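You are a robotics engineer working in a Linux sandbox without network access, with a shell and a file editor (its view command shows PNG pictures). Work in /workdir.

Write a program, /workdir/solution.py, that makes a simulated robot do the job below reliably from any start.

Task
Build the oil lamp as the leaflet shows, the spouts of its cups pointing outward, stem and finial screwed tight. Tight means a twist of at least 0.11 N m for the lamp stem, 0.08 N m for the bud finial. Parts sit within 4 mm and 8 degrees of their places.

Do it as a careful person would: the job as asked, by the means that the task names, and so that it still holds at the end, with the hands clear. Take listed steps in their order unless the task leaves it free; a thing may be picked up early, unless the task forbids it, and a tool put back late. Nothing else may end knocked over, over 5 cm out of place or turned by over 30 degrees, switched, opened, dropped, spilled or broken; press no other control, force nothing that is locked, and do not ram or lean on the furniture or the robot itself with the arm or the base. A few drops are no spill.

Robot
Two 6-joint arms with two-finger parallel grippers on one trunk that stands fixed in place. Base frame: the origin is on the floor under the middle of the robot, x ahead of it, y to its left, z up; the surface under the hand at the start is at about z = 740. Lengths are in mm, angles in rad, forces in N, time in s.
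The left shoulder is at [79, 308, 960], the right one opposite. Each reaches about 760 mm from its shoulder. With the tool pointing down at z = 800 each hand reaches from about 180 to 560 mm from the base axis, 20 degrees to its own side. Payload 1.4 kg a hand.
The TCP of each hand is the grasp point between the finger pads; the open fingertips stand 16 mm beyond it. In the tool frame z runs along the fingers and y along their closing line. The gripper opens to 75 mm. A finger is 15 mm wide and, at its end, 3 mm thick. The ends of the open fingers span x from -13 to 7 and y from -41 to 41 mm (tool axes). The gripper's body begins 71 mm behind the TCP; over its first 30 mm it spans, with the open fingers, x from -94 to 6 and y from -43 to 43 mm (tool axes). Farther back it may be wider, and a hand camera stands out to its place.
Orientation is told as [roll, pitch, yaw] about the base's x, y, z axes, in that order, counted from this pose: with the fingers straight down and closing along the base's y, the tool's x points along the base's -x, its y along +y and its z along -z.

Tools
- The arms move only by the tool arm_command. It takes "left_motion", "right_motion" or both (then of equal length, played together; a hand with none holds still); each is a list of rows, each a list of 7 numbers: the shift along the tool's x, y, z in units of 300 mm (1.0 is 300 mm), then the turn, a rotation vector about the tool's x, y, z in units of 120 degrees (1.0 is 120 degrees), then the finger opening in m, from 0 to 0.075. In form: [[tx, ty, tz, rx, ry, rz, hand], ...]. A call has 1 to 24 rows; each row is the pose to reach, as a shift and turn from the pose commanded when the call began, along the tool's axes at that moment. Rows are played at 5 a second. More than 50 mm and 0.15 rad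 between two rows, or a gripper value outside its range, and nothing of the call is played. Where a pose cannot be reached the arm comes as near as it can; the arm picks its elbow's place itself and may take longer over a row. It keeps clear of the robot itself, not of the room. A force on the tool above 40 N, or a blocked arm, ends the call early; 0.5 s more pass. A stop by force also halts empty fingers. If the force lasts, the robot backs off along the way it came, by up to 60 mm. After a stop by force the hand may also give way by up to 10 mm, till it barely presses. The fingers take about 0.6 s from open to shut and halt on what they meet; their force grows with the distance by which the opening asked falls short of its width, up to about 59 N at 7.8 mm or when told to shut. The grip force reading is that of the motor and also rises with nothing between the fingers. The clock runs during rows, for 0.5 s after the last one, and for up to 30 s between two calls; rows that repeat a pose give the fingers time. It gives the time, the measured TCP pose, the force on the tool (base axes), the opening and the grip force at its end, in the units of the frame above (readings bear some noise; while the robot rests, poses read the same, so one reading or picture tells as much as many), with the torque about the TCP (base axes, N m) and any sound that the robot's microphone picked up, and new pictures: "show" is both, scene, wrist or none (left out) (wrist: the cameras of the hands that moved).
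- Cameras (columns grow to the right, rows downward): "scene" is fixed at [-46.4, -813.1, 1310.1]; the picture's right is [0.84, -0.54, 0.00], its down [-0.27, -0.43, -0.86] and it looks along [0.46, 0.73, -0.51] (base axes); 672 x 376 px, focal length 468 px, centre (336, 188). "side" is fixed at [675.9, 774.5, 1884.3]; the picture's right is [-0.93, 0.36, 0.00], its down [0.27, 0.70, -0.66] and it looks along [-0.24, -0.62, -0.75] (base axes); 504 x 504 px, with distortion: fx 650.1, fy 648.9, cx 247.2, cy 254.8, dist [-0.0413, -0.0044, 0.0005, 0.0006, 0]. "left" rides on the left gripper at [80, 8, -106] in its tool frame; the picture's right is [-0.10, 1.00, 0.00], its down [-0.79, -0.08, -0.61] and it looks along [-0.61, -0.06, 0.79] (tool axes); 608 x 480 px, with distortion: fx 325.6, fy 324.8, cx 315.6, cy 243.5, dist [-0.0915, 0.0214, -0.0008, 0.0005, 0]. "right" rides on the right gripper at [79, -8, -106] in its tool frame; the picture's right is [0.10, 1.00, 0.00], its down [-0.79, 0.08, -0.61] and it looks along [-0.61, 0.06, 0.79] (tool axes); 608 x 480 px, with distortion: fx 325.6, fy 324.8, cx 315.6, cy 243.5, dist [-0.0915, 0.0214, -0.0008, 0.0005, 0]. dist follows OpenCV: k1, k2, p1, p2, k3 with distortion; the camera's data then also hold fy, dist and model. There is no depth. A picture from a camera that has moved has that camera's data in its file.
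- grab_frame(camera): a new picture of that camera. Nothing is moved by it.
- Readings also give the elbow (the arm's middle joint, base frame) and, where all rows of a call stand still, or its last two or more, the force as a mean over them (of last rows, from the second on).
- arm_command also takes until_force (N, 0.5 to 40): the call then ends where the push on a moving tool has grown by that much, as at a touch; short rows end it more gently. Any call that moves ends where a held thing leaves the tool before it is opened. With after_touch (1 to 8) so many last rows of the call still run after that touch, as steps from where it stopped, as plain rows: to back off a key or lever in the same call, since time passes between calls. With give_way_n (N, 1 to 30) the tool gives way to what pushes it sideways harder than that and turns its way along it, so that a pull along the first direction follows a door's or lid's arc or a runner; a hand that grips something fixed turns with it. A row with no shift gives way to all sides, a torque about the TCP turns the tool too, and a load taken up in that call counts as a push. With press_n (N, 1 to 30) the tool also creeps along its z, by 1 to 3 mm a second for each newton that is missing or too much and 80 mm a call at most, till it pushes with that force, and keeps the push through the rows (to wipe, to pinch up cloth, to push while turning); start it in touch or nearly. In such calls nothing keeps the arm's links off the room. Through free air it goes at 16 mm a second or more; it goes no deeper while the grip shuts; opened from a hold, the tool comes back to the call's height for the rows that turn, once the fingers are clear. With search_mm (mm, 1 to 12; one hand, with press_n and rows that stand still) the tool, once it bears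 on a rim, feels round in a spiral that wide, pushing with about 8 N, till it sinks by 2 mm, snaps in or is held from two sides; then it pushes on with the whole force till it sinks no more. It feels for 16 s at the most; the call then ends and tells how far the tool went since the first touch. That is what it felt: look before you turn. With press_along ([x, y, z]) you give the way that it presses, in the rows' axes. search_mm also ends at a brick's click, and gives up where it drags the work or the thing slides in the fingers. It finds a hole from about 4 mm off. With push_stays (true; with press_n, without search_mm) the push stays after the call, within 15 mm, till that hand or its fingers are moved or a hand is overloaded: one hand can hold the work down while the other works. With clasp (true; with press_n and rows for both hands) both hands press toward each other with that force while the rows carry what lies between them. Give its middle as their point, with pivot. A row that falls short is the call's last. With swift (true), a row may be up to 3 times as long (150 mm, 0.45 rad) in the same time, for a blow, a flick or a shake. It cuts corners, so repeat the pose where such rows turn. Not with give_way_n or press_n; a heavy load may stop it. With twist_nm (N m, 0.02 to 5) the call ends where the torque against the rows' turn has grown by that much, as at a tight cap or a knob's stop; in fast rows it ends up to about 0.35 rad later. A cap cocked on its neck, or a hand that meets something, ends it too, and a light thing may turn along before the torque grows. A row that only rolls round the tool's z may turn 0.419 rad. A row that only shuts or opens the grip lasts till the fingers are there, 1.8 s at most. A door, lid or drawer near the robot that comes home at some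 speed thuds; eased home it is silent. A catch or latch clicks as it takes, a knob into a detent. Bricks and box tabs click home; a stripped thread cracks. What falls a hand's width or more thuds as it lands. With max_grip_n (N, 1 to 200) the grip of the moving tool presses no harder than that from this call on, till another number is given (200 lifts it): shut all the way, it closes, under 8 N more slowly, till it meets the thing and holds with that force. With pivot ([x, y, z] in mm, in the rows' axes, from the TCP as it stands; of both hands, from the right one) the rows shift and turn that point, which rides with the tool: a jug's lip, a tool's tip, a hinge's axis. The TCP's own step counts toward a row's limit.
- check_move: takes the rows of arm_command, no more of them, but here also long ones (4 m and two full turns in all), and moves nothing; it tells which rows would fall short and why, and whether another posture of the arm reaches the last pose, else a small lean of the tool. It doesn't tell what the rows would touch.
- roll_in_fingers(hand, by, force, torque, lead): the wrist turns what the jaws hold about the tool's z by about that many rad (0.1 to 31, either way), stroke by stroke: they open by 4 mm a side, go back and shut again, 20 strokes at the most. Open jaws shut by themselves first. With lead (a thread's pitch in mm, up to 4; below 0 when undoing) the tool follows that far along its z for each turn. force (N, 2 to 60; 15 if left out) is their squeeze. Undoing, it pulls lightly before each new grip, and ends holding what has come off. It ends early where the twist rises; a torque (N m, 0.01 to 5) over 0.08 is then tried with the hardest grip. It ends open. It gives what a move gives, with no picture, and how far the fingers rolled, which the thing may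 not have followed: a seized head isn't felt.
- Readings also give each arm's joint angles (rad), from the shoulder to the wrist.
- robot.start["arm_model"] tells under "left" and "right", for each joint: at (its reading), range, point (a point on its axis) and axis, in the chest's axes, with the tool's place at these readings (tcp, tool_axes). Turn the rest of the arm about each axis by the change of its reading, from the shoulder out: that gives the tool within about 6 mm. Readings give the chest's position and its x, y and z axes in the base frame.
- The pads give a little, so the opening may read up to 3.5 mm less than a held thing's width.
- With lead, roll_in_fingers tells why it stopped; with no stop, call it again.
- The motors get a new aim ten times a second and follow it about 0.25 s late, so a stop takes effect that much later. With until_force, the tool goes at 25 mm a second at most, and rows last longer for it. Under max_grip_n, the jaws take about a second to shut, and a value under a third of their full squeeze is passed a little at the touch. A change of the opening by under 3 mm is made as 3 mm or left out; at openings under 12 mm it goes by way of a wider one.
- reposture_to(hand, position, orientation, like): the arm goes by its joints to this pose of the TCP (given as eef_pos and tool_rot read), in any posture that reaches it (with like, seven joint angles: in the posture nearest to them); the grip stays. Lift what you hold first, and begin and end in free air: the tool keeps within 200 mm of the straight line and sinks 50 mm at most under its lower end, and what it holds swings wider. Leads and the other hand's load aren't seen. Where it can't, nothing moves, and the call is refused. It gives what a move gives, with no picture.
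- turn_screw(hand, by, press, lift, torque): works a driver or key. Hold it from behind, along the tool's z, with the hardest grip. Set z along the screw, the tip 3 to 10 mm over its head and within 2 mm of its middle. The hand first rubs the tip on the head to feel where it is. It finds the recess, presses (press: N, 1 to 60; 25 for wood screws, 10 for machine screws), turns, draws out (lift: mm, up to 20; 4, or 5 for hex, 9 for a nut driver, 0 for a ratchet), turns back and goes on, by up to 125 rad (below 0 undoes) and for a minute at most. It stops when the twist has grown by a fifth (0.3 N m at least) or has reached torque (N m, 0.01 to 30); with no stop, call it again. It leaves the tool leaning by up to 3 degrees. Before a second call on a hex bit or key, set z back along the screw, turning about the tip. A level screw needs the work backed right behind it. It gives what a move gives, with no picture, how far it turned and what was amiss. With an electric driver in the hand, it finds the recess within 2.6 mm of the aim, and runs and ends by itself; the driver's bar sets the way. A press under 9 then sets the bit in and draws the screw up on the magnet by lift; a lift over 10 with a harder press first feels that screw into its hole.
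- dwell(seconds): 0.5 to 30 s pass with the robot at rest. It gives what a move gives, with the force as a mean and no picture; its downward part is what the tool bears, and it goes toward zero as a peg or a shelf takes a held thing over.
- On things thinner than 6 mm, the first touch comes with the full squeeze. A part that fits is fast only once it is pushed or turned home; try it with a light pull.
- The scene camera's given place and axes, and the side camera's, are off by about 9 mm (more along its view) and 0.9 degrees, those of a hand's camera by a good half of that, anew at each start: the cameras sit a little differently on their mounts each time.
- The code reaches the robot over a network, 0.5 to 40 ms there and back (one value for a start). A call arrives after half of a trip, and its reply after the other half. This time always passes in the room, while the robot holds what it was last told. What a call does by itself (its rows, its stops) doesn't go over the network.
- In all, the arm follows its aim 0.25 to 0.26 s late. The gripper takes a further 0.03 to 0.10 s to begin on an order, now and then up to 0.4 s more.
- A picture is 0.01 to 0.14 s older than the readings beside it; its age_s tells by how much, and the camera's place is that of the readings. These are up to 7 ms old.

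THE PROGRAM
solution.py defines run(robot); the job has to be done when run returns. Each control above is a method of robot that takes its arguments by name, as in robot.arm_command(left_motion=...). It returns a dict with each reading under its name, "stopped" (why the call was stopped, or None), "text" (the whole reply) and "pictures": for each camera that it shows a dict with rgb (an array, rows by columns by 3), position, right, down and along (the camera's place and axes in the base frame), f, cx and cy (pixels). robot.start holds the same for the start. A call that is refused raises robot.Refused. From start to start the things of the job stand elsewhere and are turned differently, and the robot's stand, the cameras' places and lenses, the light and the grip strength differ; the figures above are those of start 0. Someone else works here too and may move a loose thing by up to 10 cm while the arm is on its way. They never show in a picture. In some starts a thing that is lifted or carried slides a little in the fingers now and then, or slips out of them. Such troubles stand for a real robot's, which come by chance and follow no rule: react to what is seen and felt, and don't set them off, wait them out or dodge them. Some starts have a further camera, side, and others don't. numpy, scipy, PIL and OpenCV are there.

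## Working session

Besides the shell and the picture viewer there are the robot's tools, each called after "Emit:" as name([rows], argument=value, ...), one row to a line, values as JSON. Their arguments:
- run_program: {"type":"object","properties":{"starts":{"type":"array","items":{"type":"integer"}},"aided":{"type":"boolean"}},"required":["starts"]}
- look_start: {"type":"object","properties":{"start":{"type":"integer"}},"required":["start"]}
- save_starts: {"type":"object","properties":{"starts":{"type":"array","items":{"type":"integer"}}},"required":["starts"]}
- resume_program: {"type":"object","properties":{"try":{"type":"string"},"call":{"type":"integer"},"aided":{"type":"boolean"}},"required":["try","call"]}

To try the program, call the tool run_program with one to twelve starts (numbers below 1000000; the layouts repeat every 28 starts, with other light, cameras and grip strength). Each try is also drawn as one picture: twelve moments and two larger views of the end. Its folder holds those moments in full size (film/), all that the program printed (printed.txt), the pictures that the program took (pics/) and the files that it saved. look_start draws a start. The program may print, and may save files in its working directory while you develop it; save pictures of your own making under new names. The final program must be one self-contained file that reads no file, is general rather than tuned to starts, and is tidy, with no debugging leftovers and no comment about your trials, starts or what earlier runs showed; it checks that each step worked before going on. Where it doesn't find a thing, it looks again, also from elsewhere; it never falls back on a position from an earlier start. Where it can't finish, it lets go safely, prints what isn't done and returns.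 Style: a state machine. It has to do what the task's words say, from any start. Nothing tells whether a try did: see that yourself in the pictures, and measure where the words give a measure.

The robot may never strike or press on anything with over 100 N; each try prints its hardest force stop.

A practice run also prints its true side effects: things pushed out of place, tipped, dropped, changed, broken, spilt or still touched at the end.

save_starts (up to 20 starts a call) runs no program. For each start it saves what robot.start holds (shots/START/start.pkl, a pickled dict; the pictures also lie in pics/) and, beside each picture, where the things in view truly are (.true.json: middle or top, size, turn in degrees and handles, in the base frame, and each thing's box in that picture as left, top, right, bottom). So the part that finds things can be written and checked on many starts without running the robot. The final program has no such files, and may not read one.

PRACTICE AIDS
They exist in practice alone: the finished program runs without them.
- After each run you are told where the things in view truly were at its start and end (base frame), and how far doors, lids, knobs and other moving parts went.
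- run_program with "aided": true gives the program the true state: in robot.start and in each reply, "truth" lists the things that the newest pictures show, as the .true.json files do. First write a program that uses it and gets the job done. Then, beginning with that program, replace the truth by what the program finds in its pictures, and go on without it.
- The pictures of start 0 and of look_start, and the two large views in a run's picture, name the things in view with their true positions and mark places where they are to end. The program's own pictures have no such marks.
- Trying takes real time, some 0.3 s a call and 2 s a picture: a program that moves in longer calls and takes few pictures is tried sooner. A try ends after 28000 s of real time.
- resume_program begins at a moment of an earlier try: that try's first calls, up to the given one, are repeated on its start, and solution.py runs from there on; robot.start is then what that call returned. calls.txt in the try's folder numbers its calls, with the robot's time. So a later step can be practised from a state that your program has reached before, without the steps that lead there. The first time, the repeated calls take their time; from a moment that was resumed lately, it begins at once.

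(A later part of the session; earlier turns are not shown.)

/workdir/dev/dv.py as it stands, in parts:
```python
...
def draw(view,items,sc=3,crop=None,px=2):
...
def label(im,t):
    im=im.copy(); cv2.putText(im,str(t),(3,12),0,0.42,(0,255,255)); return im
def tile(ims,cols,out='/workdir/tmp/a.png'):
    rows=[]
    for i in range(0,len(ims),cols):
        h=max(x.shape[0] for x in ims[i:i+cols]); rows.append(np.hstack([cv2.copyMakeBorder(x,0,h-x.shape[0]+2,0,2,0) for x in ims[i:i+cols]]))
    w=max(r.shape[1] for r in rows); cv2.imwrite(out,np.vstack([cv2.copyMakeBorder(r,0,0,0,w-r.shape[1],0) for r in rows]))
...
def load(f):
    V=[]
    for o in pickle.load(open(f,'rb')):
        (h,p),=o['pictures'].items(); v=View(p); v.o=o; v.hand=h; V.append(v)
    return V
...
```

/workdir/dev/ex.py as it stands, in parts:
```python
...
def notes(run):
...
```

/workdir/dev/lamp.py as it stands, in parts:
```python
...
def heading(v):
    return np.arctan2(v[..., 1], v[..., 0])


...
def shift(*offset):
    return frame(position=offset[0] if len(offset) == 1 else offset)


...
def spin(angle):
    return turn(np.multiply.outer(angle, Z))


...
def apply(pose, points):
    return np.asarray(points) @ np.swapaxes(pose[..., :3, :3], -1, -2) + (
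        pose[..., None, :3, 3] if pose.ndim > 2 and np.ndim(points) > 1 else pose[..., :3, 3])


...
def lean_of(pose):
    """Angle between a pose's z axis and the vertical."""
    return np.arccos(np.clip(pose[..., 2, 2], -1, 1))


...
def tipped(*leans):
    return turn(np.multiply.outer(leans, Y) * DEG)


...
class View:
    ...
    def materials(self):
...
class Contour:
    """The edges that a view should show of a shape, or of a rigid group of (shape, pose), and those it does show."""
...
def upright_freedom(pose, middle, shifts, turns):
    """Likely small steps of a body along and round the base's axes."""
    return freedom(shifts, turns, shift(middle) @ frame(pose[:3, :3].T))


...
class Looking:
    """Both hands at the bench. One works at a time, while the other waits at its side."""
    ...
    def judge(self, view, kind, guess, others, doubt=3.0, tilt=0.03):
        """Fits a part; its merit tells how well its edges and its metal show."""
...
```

View /workdir/tmp/b.png

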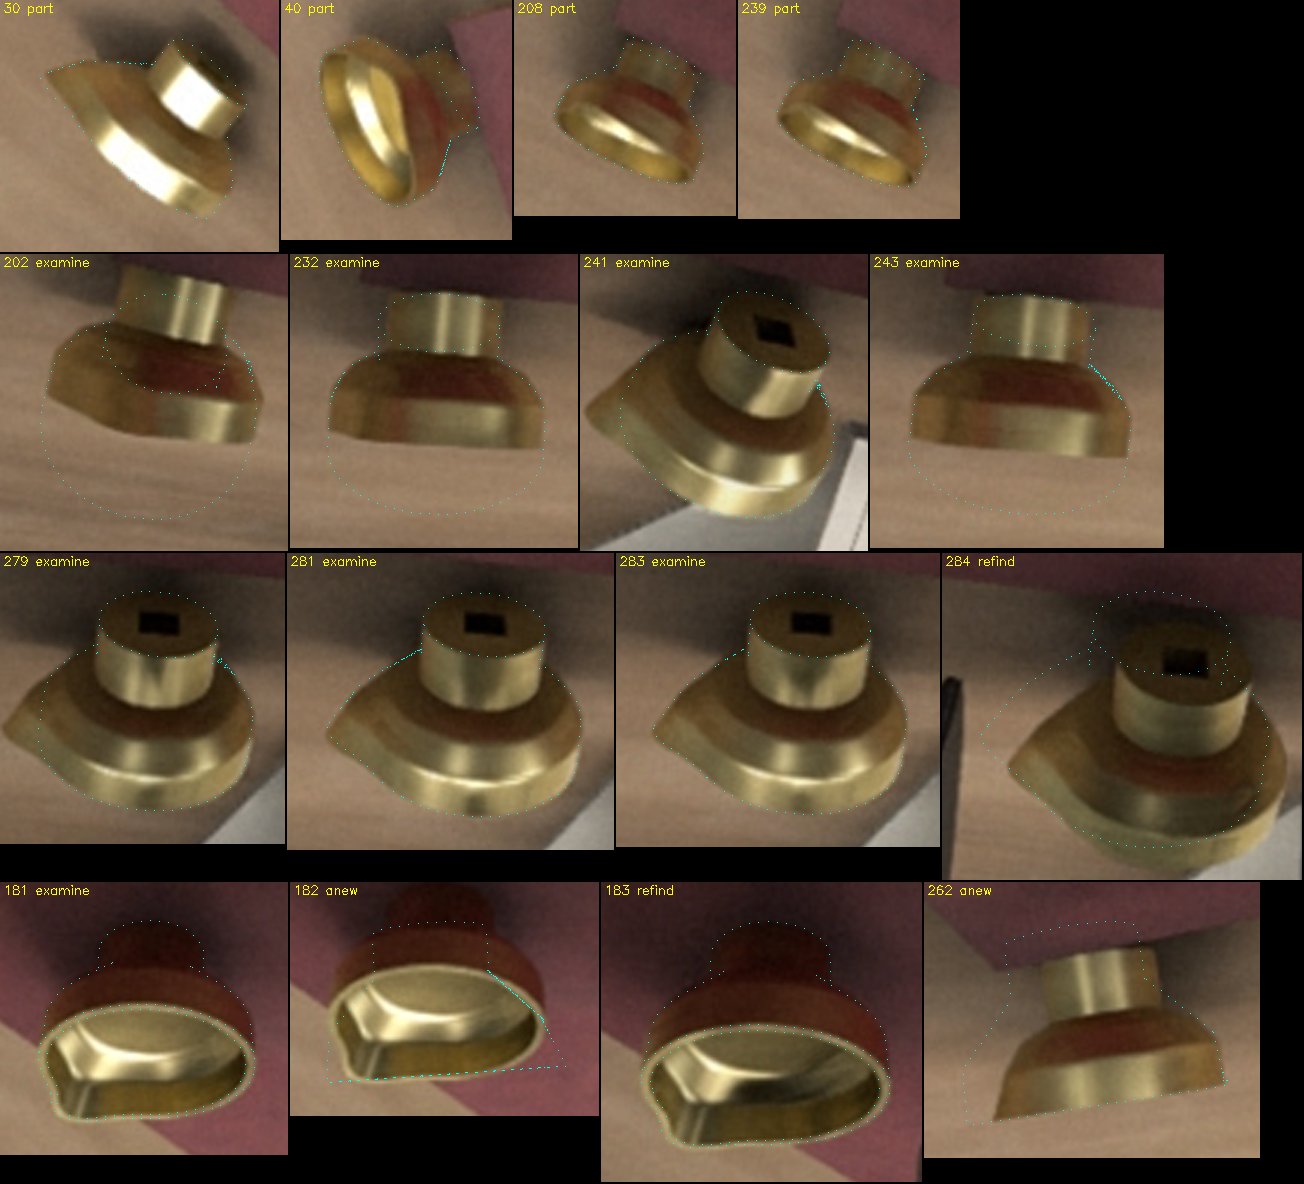

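View /workdir/tmp/a.png

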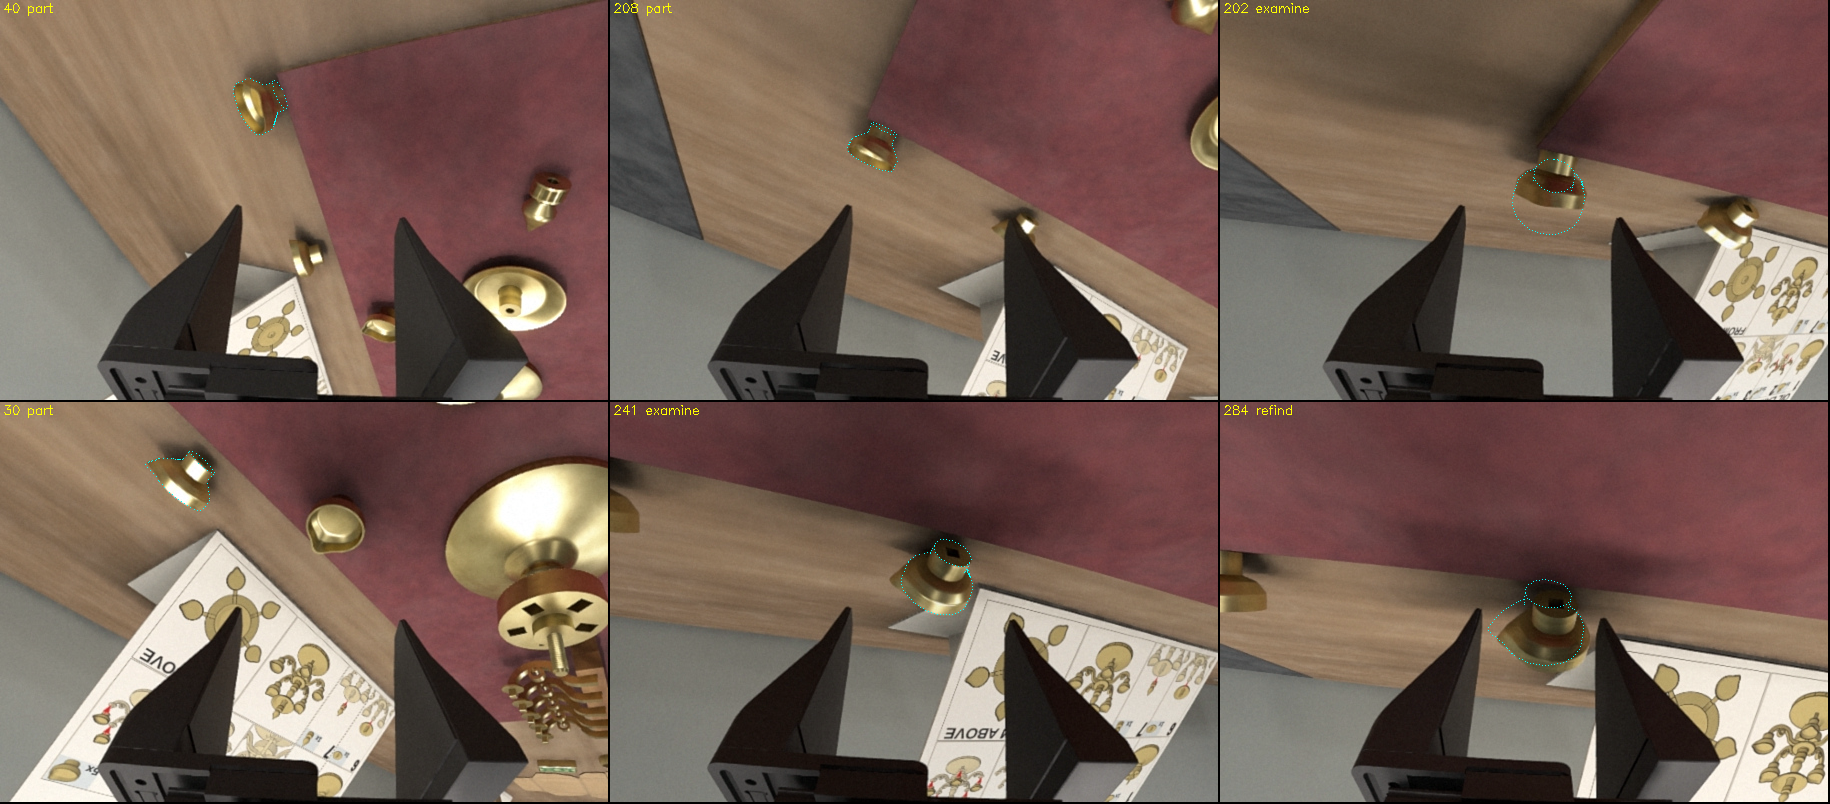

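```bash
cd /workdir/dev; sed -n '/^class Part/,/^class Obstacles/p' ../src/50_bench.py | head -110; cat > /tmp/e1.py <<'E'
from ex import *
L=Looking.__new__(Looking)
def test(run,idx,kind):
    V=notes(run); ims=[]
    for i in idx:
        v=V[i](); P0=v.d['items'][0][1]; mid=apply(P0,kind.shape.centre); t=time.time()
        turns=np.array([spin(a*DEG)@tipped(l)[0] for l,n in((0,1),(22,6),(45,10),(68,12)) for a in np.arange(n)*360/n])
        R=[]
        for T in turns:
            g=shift(mid-apply(T,kind.shape.centre))@T
            f=fit(v,kind.shape,g,upright_freedom(g,kind.shape.centre,[4,4,4],[.15,.15,.15]),(),2)
            R.append((f.score,f.pose))
        R.sort(key=lambda r:-r[0]); out=[]
        for s,Pp in R[:4]:
            p=L.judge(v,kind,Pp,[],2); out.append((p.merit,s,p.pose))
        print(i,round(time.time()-t,1),*[f'| {s:.2f} {m:.2f} lean {lean_of(Pp)/DEG:.0f} az {heading(Pp[:3,2])/DEG:.0f} {apply(Pp,kind.shape.centre).round(0)}' for m,s,Pp in out])
        im=draw(v,[(kind.shape,max(out,key=lambda o:o[0])[2])],2,'auto'); 
        u=Contour(v,kind.shape,P0).pixels; c=[*np.maximum(u.min(0)-12,0).astype(int),*(u.max(0)+12).astype(int)]
        m=cv2.resize((v.materials.metal*255).astype(np.uint8)[c[1]:c[3],c[0]:c[2]],None,fx=2,fy=2)
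        ims+=[label(im,i),np.dstack([m]*3)]
    return ims
tile(test('037_start54',[40,208,239,202,232,243,252,261,270,30,241,279],CUPS),8)
E
PYTHONPATH=$PYTHONPATH:. python /tmp/e1.py
```

```text
class Part:
    """A part with its pose: in the base frame while it is loose, in the lamp's once it has a seat."""

    def __init__(self, kind, pose, merit=0.0):
        self.kind, self.pose, self.merit = kind, pose, merit
        self.seat, self.tight = None, False

    @property
    def middle(self):
        return apply(self.pose, self.kind.shape.centre)


class Bench:
    """The board with its rack, the leaflet, the lamp and the loose parts."""

    def __init__(self):
        self.board = self.lamp = self.leaflet = self.site = None
        self.fitted, self.loose = [], []

    def turned(self, angle):
        """The bench as it would be with the lamp turned."""
        other = copy.copy(self)
        other.lamp = Part(BASES, self.lamp.pose @ spin(angle))
        return other

    def on_board(self, points, margin=0):
        return (abs(apply(inv(self.board), points)[..., :2]) < BOARD_HALF - margin).all(-1)

    def floor(self, points):
        return BOARD if self.board is None else np.where(self.on_board(points, -2), BOARD, TABLE)

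    def pose_of(self, part):
        return self.lamp.pose @ part.pose if part in self.fitted else part.pose

    def fitted_of(self, kind):
        return {part.seat: part for part in self.fitted if part.kind is kind}

    def free_seats(self, kind):
        return [seat for seat in range(kind.count) if seat not in self.fitted_of(kind)]

    def bearer(self, kind, seat):
        """The arm that bears a cup's seat."""
        return self.fitted_of(ARMS).get(seat) if kind is CUPS else None

    def seat_pose(self, kind, seat):
        arm = self.bearer(kind, seat)
        return self.lamp.pose @ (arm.pose @ ON_PEG if arm else kind.seats[seat])

    def lamp_body(self, *without):
        return [(BASE, np.eye(4))] + [(part.kind.shape, part.pose) for part in self.fitted if part not in without]

    def lamp_shapes(self, *without):
        shown = self.lamp and self.lamp not in without
        return [(shape, self.lamp.pose @ pose) for shape, pose in self.lamp_body(*without)] if shown else []

    def furniture(self):
        rack = [] if self.board is None else [(RACK[0], self.board @ RACK[1])]
        return rack + [self.leaflet] * bool(self.leaflet)

    def shapes(self, *without):
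        return self.furniture() + self.lamp_shapes(*without) + [
            (part.kind.shape, part.pose) for part in self.loose if part not in without]

    def reserved(self):
        """Shapes that fill the lamp's way to its site, and the room that it will take there."""
        way = np.linspace(self.site, self.lamp.pose[:3, 3], int(norm(self.site - self.lamp.pose[:3, 3]) / 35) + 1, endpoint=False)
        return [(CROWN, shift(self.site))] + [(BASE, shift(spot)) for spot in way]

    def obstacles(self, *without, later=False):
        shapes = self.shapes(*without) + (self.reserved() if later else [])
        edge = np.zeros((1, 3)) if self.board is None else apply(self.board, BOARD_EDGE)
        return Obstacles(np.concatenate([edge, *(apply(pose, shape.skin) for shape, pose in shapes)]), self.floor)


class Obstacles:
40 0.9 | 0.45 0.46 lean 74 az 7 [ 664. -361.  753.] | 0.45 0.47 lean 75 az 7 [ 664. -361.  752.] | 0.39 0.38 lean 36 az 0 [ 664. -364.  758.] | 0.37 0.47 lean 28 az -1 [ 663. -365.  754.]
208 0.8 | 0.45 0.46 lean 58 az 0 [ 664. -363.  749.] | 0.45 0.40 lean 33 az -0 [ 658. -360.  758.] | 0.45 0.39 lean 33 az 0 [ 659. -365.  757.] | 0.44 0.41 lean 58 az 1 [ 664. -365.  750.]
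239 0.8 | 0.47 0.46 lean 58 az -1 [ 664. -363.  748.] | 0.47 0.46 lean 58 az -2 [ 665. -363.  748.] | 0.47 0.45 lean 57 az -1 [ 664. -363.  748.] | 0.46 0.54 lean 29 az -0 [ 661. -366.  752.]
202 1.0 | 0.51 0.41 lean 29 az -1 [ 664. -358.  746.] | 0.50 0.42 lean 29 az -1 [ 664. -358.  746.] | 0.50 0.42 lean 29 az -1 [ 664. -358.  746.] | 0.41 0.42 lean 29 az 0 [ 666. -364.  745.]
232 1.0 | 0.57 0.40 lean 26 az 1 [ 663. -364.  748.] | 0.54 0.42 lean 29 az 0 [ 666. -363.  746.] | 0.54 0.41 lean 29 az 0 [ 666. -363.  746.] | 0.53 0.45 lean 29 az -1 [ 665. -357.  746.]
243 1.0 | 0.53 0.47 lean 29 az -1 [ 666. -359.  745.] | 0.53 0.44 lean 29 az -1 [ 666. -366.  746.] | 0.53 0.40 lean 28 az -1 [ 662. -366.  748.] | 0.52 0.47 lean 29 az -1 [ 665. -359.  746.]
252 1.2 | 0.38 0.30 lean 24 az -6 [ 664. -359.  747.] | 0.38 0.33 lean 24 az -6 [ 665. -366.  747.] | 0.37 0.27 lean 49 az 74 [ 666. -364.  754.] | 0.34 0.24 lean 61 az -62 [ 658. -362.  757.]
261 1.0 | 0.50 0.47 lean 27 az -0 [ 662. -367.  749.] | 0.50 0.55 lean 27 az -0 [ 662. -367.  749.] | 0.45 0.45 lean 27 az 0 [ 662. -367.  749.] | 0.38 0.13 lean 49 az -82 [ 665. -358.  755.]
270 1.0 | 0.45 0.31 lean 23 az -0 [ 662. -361.  748.] | 0.44 0.41 lean 29 az -2 [ 664. -361.  746.] | 0.40 0.38 lean 6 az 75 [ 663. -366.  750.] | 0.40 0.31 lean 19 az 15 [ 657. -358.  751.]
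30 0.7 | 0.49 0.48 lean 60 az -1 [ 681. -201.  756.] | 0.48 0.46 lean 62 az -1 [ 682. -201.  755.] | 0.39 0.39 lean 33 az -3 [ 682. -198.  758.] | 0.32 0.31 lean 67 az -15 [ 677. -202.  759.]
241 1.0 | 0.50 0.58 lean 64 az -0 [ 682. -197.  746.] | 0.37 0.34 lean 38 az -43 [ 683. -187.  746.] | 0.34 0.34 lean 44 az -12 [ 684. -188.  743.] | 0.33 0.33 lean 22 az -63 [ 685. -196.  744.]
279 1.0 | 0.51 0.49 lean 63 az -0 [ 682. -198.  747.] | 0.34 0.39 lean 43 az -5 [ 685. -191.  743.] | 0.33 0.37 lean 43 az -4 [ 686. -191.  743.] | 0.32 0.28 lean 6 az -44 [ 691. -197.  742.]
```

View /workdir/tmp/a.png

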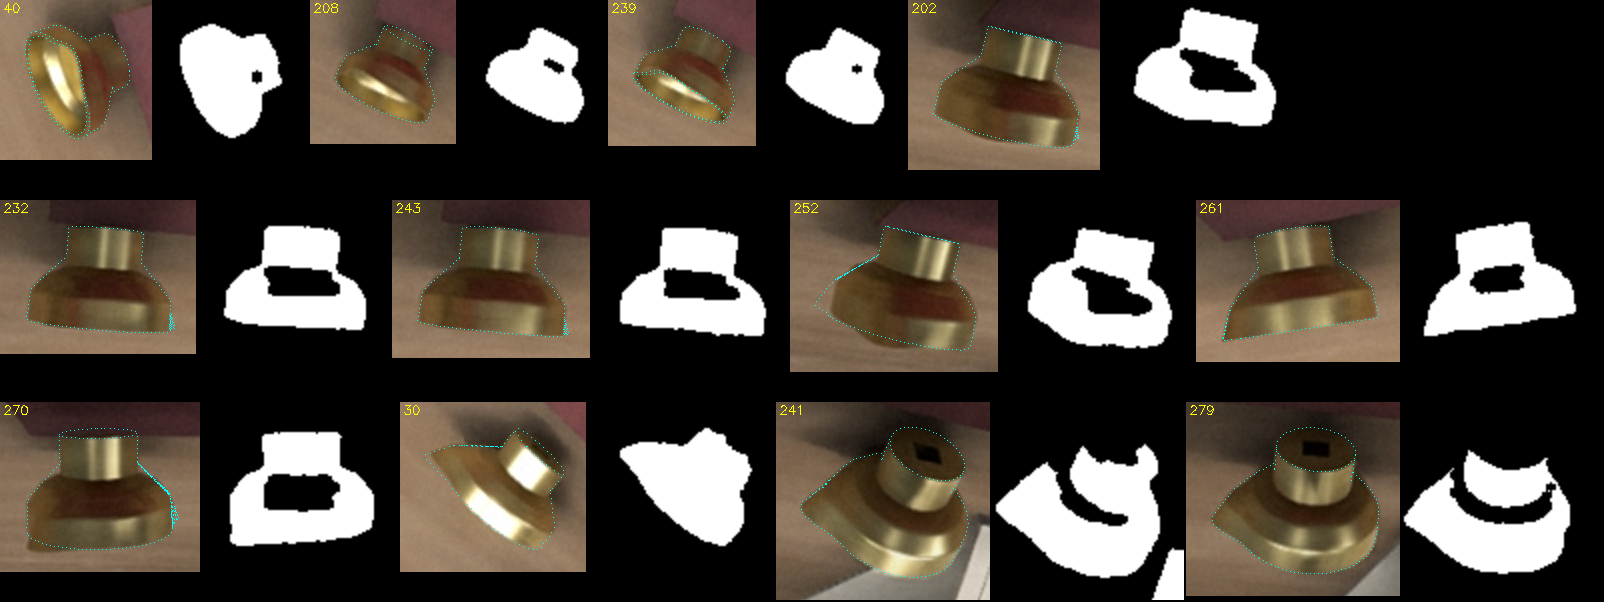

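```bash
cd /workdir; for r in runs/03[4-7]*; do s=${r##*start}; echo "$r: true $(python - <<E
import json,glob
for f in glob.glob('shots/$((s%28))/pics/*.true.json'):
    for t in json.load(open(f)) if isinstance(json.load(open(f)),list) else json.load(open(f)).get('things',[]):
        if 'base' in t['name']: print(t.get('middle') or t.get('top'),end=' '); raise SystemExit
E
)"; grep -h " errors " $r/out.txt | cut -c1-200; done; grep -h "base#" runs/037_start54/out.txt | cut -c1-150
```

```text
runs/034_start27: true None 
runs/034_start5: true 
runs/035_start27: true None 
5s errors right [0.0, -0.57, 0.36, -0.29, 1.64, 2.95] [ -3.83 -7.81 -13.18][0.01 0.26 0.16] [0.06 0.04 0.32 0.01] [376.02  49.11  -1.02]
12s errors left [-0.56, 0.05, -0.02, 0.7, -0.95, 0.5] [1.17 0.23 2.5 ][-0.72 -0.  0.21] [0.01 0.   0.33 0.01] [373.62  50.4   -0.04]
runs/035_start5: true 
5s errors right [0.0, -0.35, 0.03, 1.63, 1.27, -4.46] [-1.04 -3.57 -7.55][ 0.1 -0.19 -0.39] [ 0.04 -0.03  0.32  0.04] [ 520.79 -105.47   -0.49]
11s errors left [0.77, -0.16, 0.27, -0.89, -0.43, 4.33] [-1.88 3.2 -1.13][ 0.01 -0.3 -0.1 ] [-0.02  0.    0.07  0.  ] [ 522.86 -109.38   -1.02]
runs/036_start29: true None 
4s errors right [0.0, 0.49, 0.31, 3.37, 0.01, 1.13] [-2.98 0.4 -9.65][-0.1  0.3  0.47] [-0.01 -0.    0.38  0.07] [461.2   52.28  -0.04]
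11s errors left [1.18, -0.69, 0.52, 0.43, 1.53, -1.6] [ 4.36 -2.7  0.1 ][ 0.48 -0.16 -0.37] [0.02 0.06 0.5  0.04] [466.16  47.69  -0.76]
runs/036_start33: true 
5s errors right [0.0, -0.34, 0.37, 1.25, 1.1, -5.52] [1.12 0.42 0.4 ][-0.15 0.2 -0.05] [ 0.02 -0.02  0.53  0.01] [ 519.33 -106.54    0.35]
10s errors left [1.02, -0.33, 0.63, -1.22, -0.16, 4.76] [-2.18 -0.52 -3.08][-0.4 -0.19 0.33] [-0.02  0.01  0.27  0.01] [ 521.52 -109.84   -0.38]
runs/036_start47: true None 
5s errors right [-0.0, -0.34, -0.37, 0.38, 0.18, 2.09] [ 4.02 -0.04 6.05][-0.23 0.19 -0.05] [0.03 0.03 0.42 0.03] [ 441.28 -369.96   26.63]
8s errors left [0.0, 0.0, 0.0, 0.0, 0.0, 0.0] [ -2.36 -0.72 -10.37][-0.17 -0.25 -0.5 ] [0. 0. 0. 0.] [ 441.28 -369.96   26.63]
runs/036_start55: true None 
5s errors right [0.0, -0.59, 0.51, -0.4, 1.6, 2.57] [0.8 0.6 1.48][-0.32 -0.  0.19] [0.04 0.06 0.71 0.03] [375.35  48.34  -0.47]
12s errors left [-0.69, 0.35, -0.38, 0.73, -0.99, 1.04] [ 0.64 -6.04 -7.2 ][ 0.5 -0.27 0.15] [-0.01  0.02  0.33 -0.01] [373.27  49.36   0.18]
runs/037_start28: true None 
6s errors right [-0.0, 0.08, -0.08, 0.08, 0.39, -0.48] [ 2.89 -1.95 -5.12][-0.21 -0.54 0.05] [-0.   -0.02  0.45  0.04] [ 376.17 -100.39   -0.3 ]
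13s errors left [-1.02, -0.33, 0.16, 0.54, -2.79, 0.25] [ 0.02 -3.07 -7.31][ 0.13 0.05 -0.24] [ 0.04 -0.01  0.04  0.02] [ 375.74 -100.72   -0.05]
runs/037_start31: true None 
5s errors right [0.0, -0.78, 0.72, -1.11, 2.08, -0.06] [ 0.44 -0.79 -2.22][-0.62 0.35 -0.48] [ 0.02  0.04  0.39 -0.  ] [478.98  44.4    0.73]
13s errors left [-1.31, 1.09, -0.14, 4.59, 1.09, -3.27] [3.88 4.04 7.5 ][-0.08 0.25 0.12] [-0.03 -0.03  0.1   0.01] [463.16  61.97   2.24]
runs/037_start35: true None 
6s errors right [0.0, -0.35, -0.34, -1.66, 1.59, -1.95] [-4.27 5.36 2.78][-0.26 -0.24 0.2 ] [ 0.04 -0.01  0.47 -0.02] [434.88  -5.24   0.48]
13s errors left [-0.99, 0.82, -0.23, 2.71, 1.65, -1.02] [ 0.16 4.06 11.35][-0.62 -0.3  0.13] [-0.02 -0.01  0.28  0.04] [422.16   9.85   2.4 ]
runs/037_start43: true None 
6s errors right [-0.0, 0.75, 0.16, 2.78, -0.39, -2.19] [ -2.19 -3.86 -10.5 ][-0.05 -0.43 0.24] [-0.02 -0.01  0.36  0.05] [461.38  51.2    0.57]
13s errors left [0.61, 0.19, 0.31, 2.17, 1.6, 0.67] [-3.4 -0.67 0.36][ 0.13 -0.44 0.57] [-0.01  0.03  0.21 -0.02] [462.74  50.3    0.21]
runs/037_start54: true 
6s errors right [-0.0, 0.75, 0.15, 5.23, -0.48, -0.22] [ -2.88  0.81 -11.06][ 0.7 -0.2 0.4] [ 0.06 -0.07  0.39 -0.03] [502.75  -0.49  -0.48]
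15s errors left [0.97, -0.22, 0.58, 2.2, 1.33, 2.24] [-1.67 0.09 -3.16][-0.16 -0.52 0.59] [ 0.02  0.01  0.21 -0.02] [509.21  -7.    -1.71]
runs/037_start75: true None 
5s errors right [-0.0, 0.05, -0.21, 0.37, 0.38, 2.44] [ 0.79 -3.73 15.19][ 0.11 -0.12 0.45] [ 0.01 -0.03  0.43  0.02] [ 442.27 -371.09   26.65]
12s errors left [-0.67, 1.11, 0.07, 2.87, 3.0, -3.88] [-0.82 -3.84 8.06][-0.2  0.12 0.16] [-0.   -0.02  0.27  0.02] [ 442.74 -364.57   27.62]
2s base#1 right 0.68 397 [ 6.82 3.04 20.64][ 3.02 -6.21 -0. ]
3s base#2 right 0.70 379 [-0.86 -0.7  1.45][ 0.71 -0.21 -0.44]
3s base#3 right 0.68 378 [-0.01 1.59 0.53][-0.03 -0.31 0.04]
4s base#4 right 0.69 389 [2.19 3.8 2.75][-0.02 -0.24 0.41]
5s base#5 right 0.67 406 [16.75 10.87 15.81][ 1.07 -1.07 -0.05]
5s base#6 right 0.69 386 [-27.4 -17.32 -9.69][-1.14 0.95 0.3 ]
6s base#7 right 0.70 372 [8.61 4.94 0.9 ][-0.05 -0.18 -0.17]
7s base#8 left 0.69 439 [ 23.47 -14.82  7.16][-2.34 -1.89 -2.24]
9s base#9 left 0.68 454 [ 2.86 -2.55 0.34][-0.45 0.15 -1.02]
11s base#10 left 0.72 374 [ 2.6  3.04 -0.16][-0.2 -0.3  0.61]
12s base#11 left 0.72 381 [-0.7  0.73 -0.83][ 0.07 -0.27 0.24]
13s base#12 left 0.71 376 [-2.59 -0.91 -1.46][ 0.02 -0.04 -0.13]
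14s base#13 left 0.74 384 [-0.2 -1.13 1.23][-0.28 -0.07 -0.21]
15s base#14 left 0.72 384 [0.4 0.07 0.67][-0.17 -0.2  0.16]
```

```bash
cd /workdir; cat sub.py; grep -n "read_pose\|\.reply\|view_of\|given_mount\|\.given\b" src/*.py dev/mock.py | grep -v "^src/40" | cut -c1-170; head -20 src/10_geometry.py; cat src/70_fitting.py
```

```text
def sub(p,*pairs):
    p=p if '/' in p else __import__('glob').glob(f'/workdir/src/{p}*')[0]
    s=open(p).read()
    for a,b in pairs:
        assert a in s,(p,a); s=s.replace(a,b)
    open(p,'w').write(s)
src/15_dev.py:12:        pic = dict(jpg=cv2.imencode(".jpg", view.rgb, [cv2.IMWRITE_JPEG_QUALITY, 97, cv2.IMWRITE_JPEG_SAMPLING_FACTOR, cv2.IMWRITE_JPEG_SAMPLING_FACTOR_4
src/30_vision.py:19:        self.given = frame(axes.as_matrix(), picture["position"])
src/30_vision.py:20:        self.pose = self.given if pose is None else pose
src/55_looking.py:158:            note("fingers", None, [], hand.name, found.score, step_of(inv(hand.given_mount) @ inv(found.pose) @ view.pose))  #DEV
dev/mock.py:14:            h.errors=rng.normal(size=16)*np.r_[np.array([.5,.8,.8,1,.8,2])*DEG,3,3,4,[.3*DEG]*3,[0]*4]; h.q=h.joints; h.cmd=h.read_pose(); h.open=75.; h.ob
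dev/mock.py:98:        s.pics+=1; h=s.H[camera]; pic=dict(s.start['pictures'][camera]); T=h.tool_at(h.q); G=h.kinematics.forward(h.q)@h.given_mount
"""Builds the five-armed brass oil lamp.

The hand cameras find the parts by matching meshes to the edges in their pictures. The same
matching calibrates both arms, and lines a held part up with its place. Lengths are in mm,
angles in rad; poses are 4x4 matrices in the robot's base frame unless they are named otherwise.
"""
import contextlib
import copy
import functools
from collections import namedtuple

import cv2
import numpy as np
from scipy.optimize import least_squares
from scipy.sparse.csgraph import dijkstra
from scipy.spatial import cKDTree
from scipy.spatial.transform import Rotation

RNG = np.random.default_rng(1)
X, Y, Z = np.eye(3)


# ---------------------------------------------------------------------------------------------
# Fitting a held part to the lamp
# ---------------------------------------------------------------------------------------------

AIMS = np.r_[np.zeros((3, 3)), 1.3 * toward(np.array([0, 180, 90, 270]) * DEG)]
FAINT = 0.27
STROKE = 170 * DEG
TIGHT = 0.35


class Fitting(Handling):
    """Lines a held part up with its seat by sight and lowers it; turns the lamp and its screws."""

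    def see_fitted(self, views, part, others=(), doubts=(1,)):
        """Measures a part on the lamp; gives the best fit, and its pose in the frame of its seat."""
        kind, bench = part.kind, self.bench
        seat, others = bench.seat_pose(kind, part.seat), [*bench.lamp_shapes(part), *others]
        guess = seat @ shift(0, 0, np.clip((inv(seat) @ bench.pose_of(part))[2, 3], 0, kind.thread))
        modes = freedom([0.6, 0.6, 1.2 if kind.round else 0.7], [0.015, 0.025, 0.03])
        found = max((fit(view, kind.shape, guess, modes * doubt, others, 2) for view in views for doubt in doubts),
                    key=lambda each: each.score * min(each.count, 80))
        note("fitted", views[0], [(kind.shape, found.pose)], kind.name, part.seat, found.score, found.count, step_of(inv(seat) @ found.pose))  #DEV
        if found.score > FAINT:
            part.pose = inv(bench.lamp.pose) @ found.pose
        return found, inv(seat) @ found.pose

    def see_seat(self, view, seat, doubt=2.0):
        hand = view.hand
        self.see_lamp(view, doubt)
        arm = self.bench.bearer(hand.part.kind, seat)
        if arm:
            self.see_fitted([view], arm, [(CUP, view.tool @ hand.held)])

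    def sight(self, hand, seat):
        """Looks at lamp and held part, and gives the part's pose in the seat's frame."""
        view, kind = hand.look(), hand.part.kind
        self.see_seat(view, seat)
        modes = freedom([0.6, 0.3, 0.6], [0.01, 0.02, 0.015], inv(hand.held) @ shift(0, 0, 8))
        found = fit(view, kind.shape, view.tool @ hand.held, modes, self.bench.lamp_shapes())
        pose = found.pose
        if found.score < 0.75 * hand.match:
            self.see_held(view)
            pose = view.tool @ hand.held
        local = inv(self.bench.seat_pose(kind, seat)) @ pose
        note("sight", view, [(kind.shape, pose)] + self.bench.lamp_shapes(), self.lamp_score, found.score, step_of(local), hand.reading("contact_force"))  #DEV
        return local

    def over(self, hand, seat, height, roll=0.0):
        """Tool pose that has the held part so high over its seat."""
        return self.bench.seat_pose(hand.part.kind, seat) @ shift(0, 0, height) @ spin(roll) @ inv(hand.held)

    def best_seat(self, hand):
        """The free seat to which the held part is brought most easily: (cost, seat, roll)."""
        kind, obstacles = hand.part.kind, self.bench.obstacles()
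        rolls, choices = ROLLS if kind.round else np.zeros(1), []
        for seat in self.bench.free_seats(kind):
            tools = self.over(hand, seat, 0, rolls)
            costs = effort(hand, tools, hand.width + PLAY, obstacles, HEADROOM - 8)
            costs += 0.2 * hand.joints_for(tools)[0][:, 5] ** 2
            choices.append((costs.min(), seat, rolls[costs.argmin()]))
        return min(choices)

    def line_up(self, hand, seat, aim):
        """Turns the wrist joints till a turn of the shoulder alone would lead the tip to a point of the seat's mouth.

        Gives the shoulder's turn that takes the tip 3 mm into the mouth.
        """
        kind = hand.part.kind
        hand.relax()
        for _ in range(5):
            local = self.sight(hand, seat)
            tool, joints, place = hand.tool, hand.joints, self.bench.seat_pose(kind, seat)
            tip, mouth = apply(place @ local, kind.tip), apply(place, kind.tip + aim + kind.depth * Z)
            slides, turns = np.split(hand.kinematics.jacobian(joints + hand.deviation(joints)), 2)
            turns = tool[:3, :3] @ turns
            slides = tool[:3, :3] @ slides + np.cross(turns.T, tip - tool[:3, 3]).T
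            twist = 0 if kind.round else -heading(local[:3, 0])
            wrist = np.linalg.solve(np.r_[slides, turns[2:]][:, [1, 3, 4, 5]], np.r_[mouth - tip, twist])[1:]
            note("  miss", None, [], (slides[:, 3:5] @ wrist[:2])[:2], twist / DEG, tip[2] - mouth[2])  #DEV
            if tip[2] < mouth[2] + 1 or norm((slides[:, 3:5] @ wrist[:2])[:2]) < 0.5 and abs(twist) < 1 * DEG:
                break
            hand.creep(np.r_[0, 0, 0, wrist])
        return -max(tip[2] - mouth[2] + 3, 1) / slides[2, 1]

    def lower(self, hand, seat, aim):
        """Brings the hovering part down onto its seat's mouth."""
        drop = self.line_up(hand, seat, aim)
        aims = np.tile(hand.aim, (4, 1))
        aims[:, 1] = hand.joints[1] + hand.lags[int(drop > 0), 1] + np.linspace(0, drop + 0.003 * np.sign(drop), 4)
        hand.play(aims)

    def push(self, hand, seat, roll):
        """Pushes the held part toward its seat as long as it sinks, and gives its pose in the seat's frame."""
        kind = hand.part.kind
        for beyond in (4, 10, 18):
            hand.line(self.over(hand, seat, kind.thread - beyond, roll), 3, touching=True)
            self.check_grip(hand)
            local = self.sight(hand, seat)
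            short = kind.tip_offset(local)[2]
            regripped = 1.5 < short < kind.depth - 6 and self.grip_higher(hand, seat)
            if not regripped and not kind.home < short < kind.depth - 3.5:
                break
        return local

    def grip_higher(self, hand, seat):
        """Shifts the grip on an arm that is in its slot, if the fingertips would meet the hub before it is home."""
        tips = apply(inv(self.bench.lamp.pose) @ self.over(hand, seat, 0), finger_shape(hand.width).points)
        dip = (HUB_TOP - tips[norm(tips[:, :2]) < 31, 2]).max(initial=0)
        if dip > 0.5:
            pose = hand.tool @ hand.held
            hand.relax()
            hand.grip(hand.width + 8)
            hand.line(shift(0, 0, dip + 2.5) @ hand.tool, 3, touching=True)
            hand.grip(0)
            hand.held = inv(hand.tool) @ pose
        return dip > 0.5

    def insert(self, hand, seat, roll):
        """Slides the held part home. Where it lands on the rim, that tells how far from the camera it truly is."""
        kind, drift = hand.part.kind, np.zeros(3)
        self.travel(hand, self.over(hand, seat, kind.depth + 24, roll), hold=2)
        view = hand.look()
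        self.see_held(view)
        self.see_seat(view, seat, 5)
        for aim in AIMS:
            hand.line(self.over(hand, seat, kind.depth + 9, roll), 5)
            self.lower(hand, seat, aim - drift)
            local = self.push(hand, seat, roll)
            landing = kind.tip_offset(local)
            if landing[2] < kind.home:
                return hand.line(self.over(hand, seat, min(landing[2], kind.thread), roll), 3, touching=True)
            pose = self.bench.seat_pose(kind, seat) @ local
            if abs(landing[2] - kind.depth) < 4.5:
                ray = unit(apply(pose, kind.tip) - (hand.tool @ hand.mount())[:3, 3])
                pose = shift(ray * np.clip(0.8 * (kind.depth - landing[2]) / min(ray[2], -0.3), -3, 3)) @ pose
                drift = np.clip(drift + 0.5 * (landing - aim), -2, 2) * [1, 1, 0]
            hand.held = inv(hand.tool) @ pose
            hand.line(shift(0, 0, kind.depth + 14 - landing[2]) @ hand.tool, 4, touching=True)
        raise Interrupted(f"the {kind.name} does not go into its seat")

    def sits(self, part, views):
        """Whether the views, as far as they show a fitted part, have it in its seat, and a cup's spout pointing outward."""
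        found, local = self.see_fitted(views, part)
        if found.score < SEEN:
            found, local = self.see_fitted(views, part, doubts=(1, 3))
        if found.count < 40:
            return True
        if part.kind is CUPS:
            turns, others = found.pose @ spin(np.arange(4) * np.pi / 2), self.bench.lamp_shapes(part)
            merits = sum(turn_merits(view, CUP, turns, others) for view in views)
            note("spout", None, [], merits - merits[0])  #DEV
            if merits.max() > merits[0] + 10:
                return False
        return found.score > FAINT and norm(local[:3, 3]) < 4 + part.kind.thread and lean_of(local) < 7 * DEG

    def leave(self, hand, part):
        """Lets go of a seated part and looks that it has stayed."""
        self.let_go(hand)
        view = hand.look()
        self.see_lamp(view, 4)
        if not self.sits(part, [view]):
            raise Interrupted(f"the {part.kind.name} may not sit in its place")

    def unseat(self, view, part):
        """Takes a part that is off its seat for a loose one again."""
        pose = self.bench.pose_of(part)
        self.bench.fitted.remove(part)
        found = self.judge(view, part.kind, pose @ shift(0, 0, 4), self.bench.lamp_shapes(), 4, 0.15)
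        note("unseated", view, [(part.kind.shape, found.pose)], found.merit, step_of(inv(pose) @ found.pose))  #DEV
        if found.merit > SEEN:
            self.enlist(found)
        raise Interrupted(f"the {part.kind.name} does not sit in its place")

    # Moving the lamp, and screwing

    def lamp_moves(self, angle, offset=np.zeros(3)):
        """Small displacements that add up to a turn about the lamp's axis and a shift."""
        parts = np.linspace(0, 1, int(max(abs(angle) / 0.1, norm(offset) / 12)) + 2)[:, None]
        return shift(parts * offset) @ turn(parts * angle * Z, self.bench.lamp.pose[:3, 3])

    def best_stroke(self, handles, moves):
        """The grasp on one of these parts that follows the moves best, and which part of them it can follow."""
        bench, choices = self.bench, []
        for part in handles:
            tools = moves[:, None, None] @ bench.pose_of(part) @ part.kind.grasps
            obstacles, openings = bench.obstacles(part), part.kind.widths[:, None] + PLAY
            for hand in self.hands:
                reach = np.cumprod(hand.strain(tools) < 0.4, 0)[1:].mean(0)
                costs = effort(hand, tools[0], openings, obstacles) + (lean_of(tools[0] @ DOWN) / (25 * DEG)) ** 2
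                costs += np.where(reach > 0, 3 / np.maximum(reach, 0.01), np.inf) + 0.3 * (hand in self.away)
                best = np.unravel_index(costs.argmin(), costs.shape)
                choices.append((Grasp(costs[best], hand, part, part.kind.grasps[best], part.kind.widths[best[0]]), reach[best]))
        grasp, reach = min(choices, key=lambda choice: choice[0].cost)
        note("stroke", None, [], grasp.part.kind.name, grasp.hand.name, grasp.cost, lean_of(self.tool_for(grasp) @ DOWN) / DEG, reach)  #DEV
        if not np.isfinite(grasp.cost):
            raise Interrupted(f"no hand can turn the {grasp.part.kind.name}")
        self.see_lamp(self.approach(grasp), 5)
        self.close_on(grasp)
        return grasp, reach

    def sweep(self, hand, tools, **options):
        """Leads a hand through tool poses, of which it stands at the first."""
        joints, room = hand.joints_for(tools[1:])
        if room[:len(room) // 2 + 1].min() < -0.005:
            raise OutOfReach("out of reach")
        hand.follow(joints[np.minimum.accumulate(room) > -0.005], **options)

    def move_lamp(self, angle):
        """Turns the lamp on its foot and draws it toward its site. By the stem it turns clockwise only."""
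        bench = self.bench
        handles = (bench.fitted_of(STEMS) or bench.fitted_of(ARMS)).values()
        offset = (bench.site - bench.lamp.pose[:3, 3]) * [1, 1, 0]
        offset = unit(offset) * (min(norm(offset), 15) if handles else norm(offset) + 20)
        angle += np.sign(angle) * 6 * DEG
        grasp, reach = self.best_stroke(handles or [bench.lamp], self.lamp_moves(angle, offset))
        hand, before, tool = grasp.hand, bench.lamp.pose, grasp.hand.tool
        try:
            self.sweep(hand, self.lamp_moves(reach * angle, reach * offset) @ self.tool_for(grasp))
            note("swept", None, [], hand.reading("moment"), hand.reading("contact_force"))  #DEV
            hand.relax()
        finally:
            bench.lamp.pose = standing(place_of(hand.tool @ inv(tool) @ before))
        self.let_go(hand)
        self.see_lamp(hand.look(), 5, (0, -12, 12))
        note("turned", None, [], reach * angle / DEG, reach * offset, heading((inv(before) @ bench.lamp.pose)[:3, 0]) / DEG, bench.lamp.pose[:3, 3] - before[:3, 3])  #DEV

    def twist(self, hand, tools):
        """One stroke of screwing; tells whether the thread resists with several times the twist that is asked."""
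        try:
            self.sweep(hand, tools, twist_nm=TIGHT - 0.1)
        except Resisted as stop:
            note("resisted", None, [], str(stop), hand.reading("moment"))  #DEV
            self.sweep(hand, self.lamp_moves(-0.16) @ hand.tool, hold=2)
        return hand.reading("moment")[2] > TIGHT

    def screw(self, part):
        """Turns a seated part clockwise, stroke by stroke, till it resists or the whole lamp turns along."""
        grasp, reach = self.best_stroke([part], self.lamp_moves(-STROKE))
        hand, bench = grasp.hand, self.bench
        start = shift(-bench.pose_of(part)[:3, 3]) @ self.tool_for(grasp)

        def stroke(height):
            return self.lamp_moves(-reach * STROKE) @ shift(bench.pose_of(part)[:3, 3] + height * Z) @ start

        for _ in range(int((part.kind.thread + 4) * 2 * np.pi / (reach * STROKE))):
            before, resists = bench.lamp.pose, self.twist(hand, stroke(-2))
            moment, force = hand.reading("moment"), hand.reading("contact_force")  #DEV
            hand.relax()
            hand.grip(grasp.width + 2 * PLAY)
            view = hand.look()
            self.see_lamp(view, 5, range(-36, 36, 12) if resists else (0, -12))
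            height = self.see_fitted([view], part)[1][2, 3]
            turned = abs(wrap(heading((inv(before) @ bench.lamp.pose)[:3, 0]), SLOTS[1])) > 8 * DEG
            note("screwed", None, [], height, step_of(inv(before) @ bench.lamp.pose), moment, force)  #DEV
            part.tight = (resists or turned) and height < 2
            if part.tight:
                return self.let_go(hand)
            hand.sync()
            self.sweep(hand, stroke(1)[::-1])
            self.shut(grasp)
        raise Interrupted(f"the {part.kind.name} does not get tight")
```

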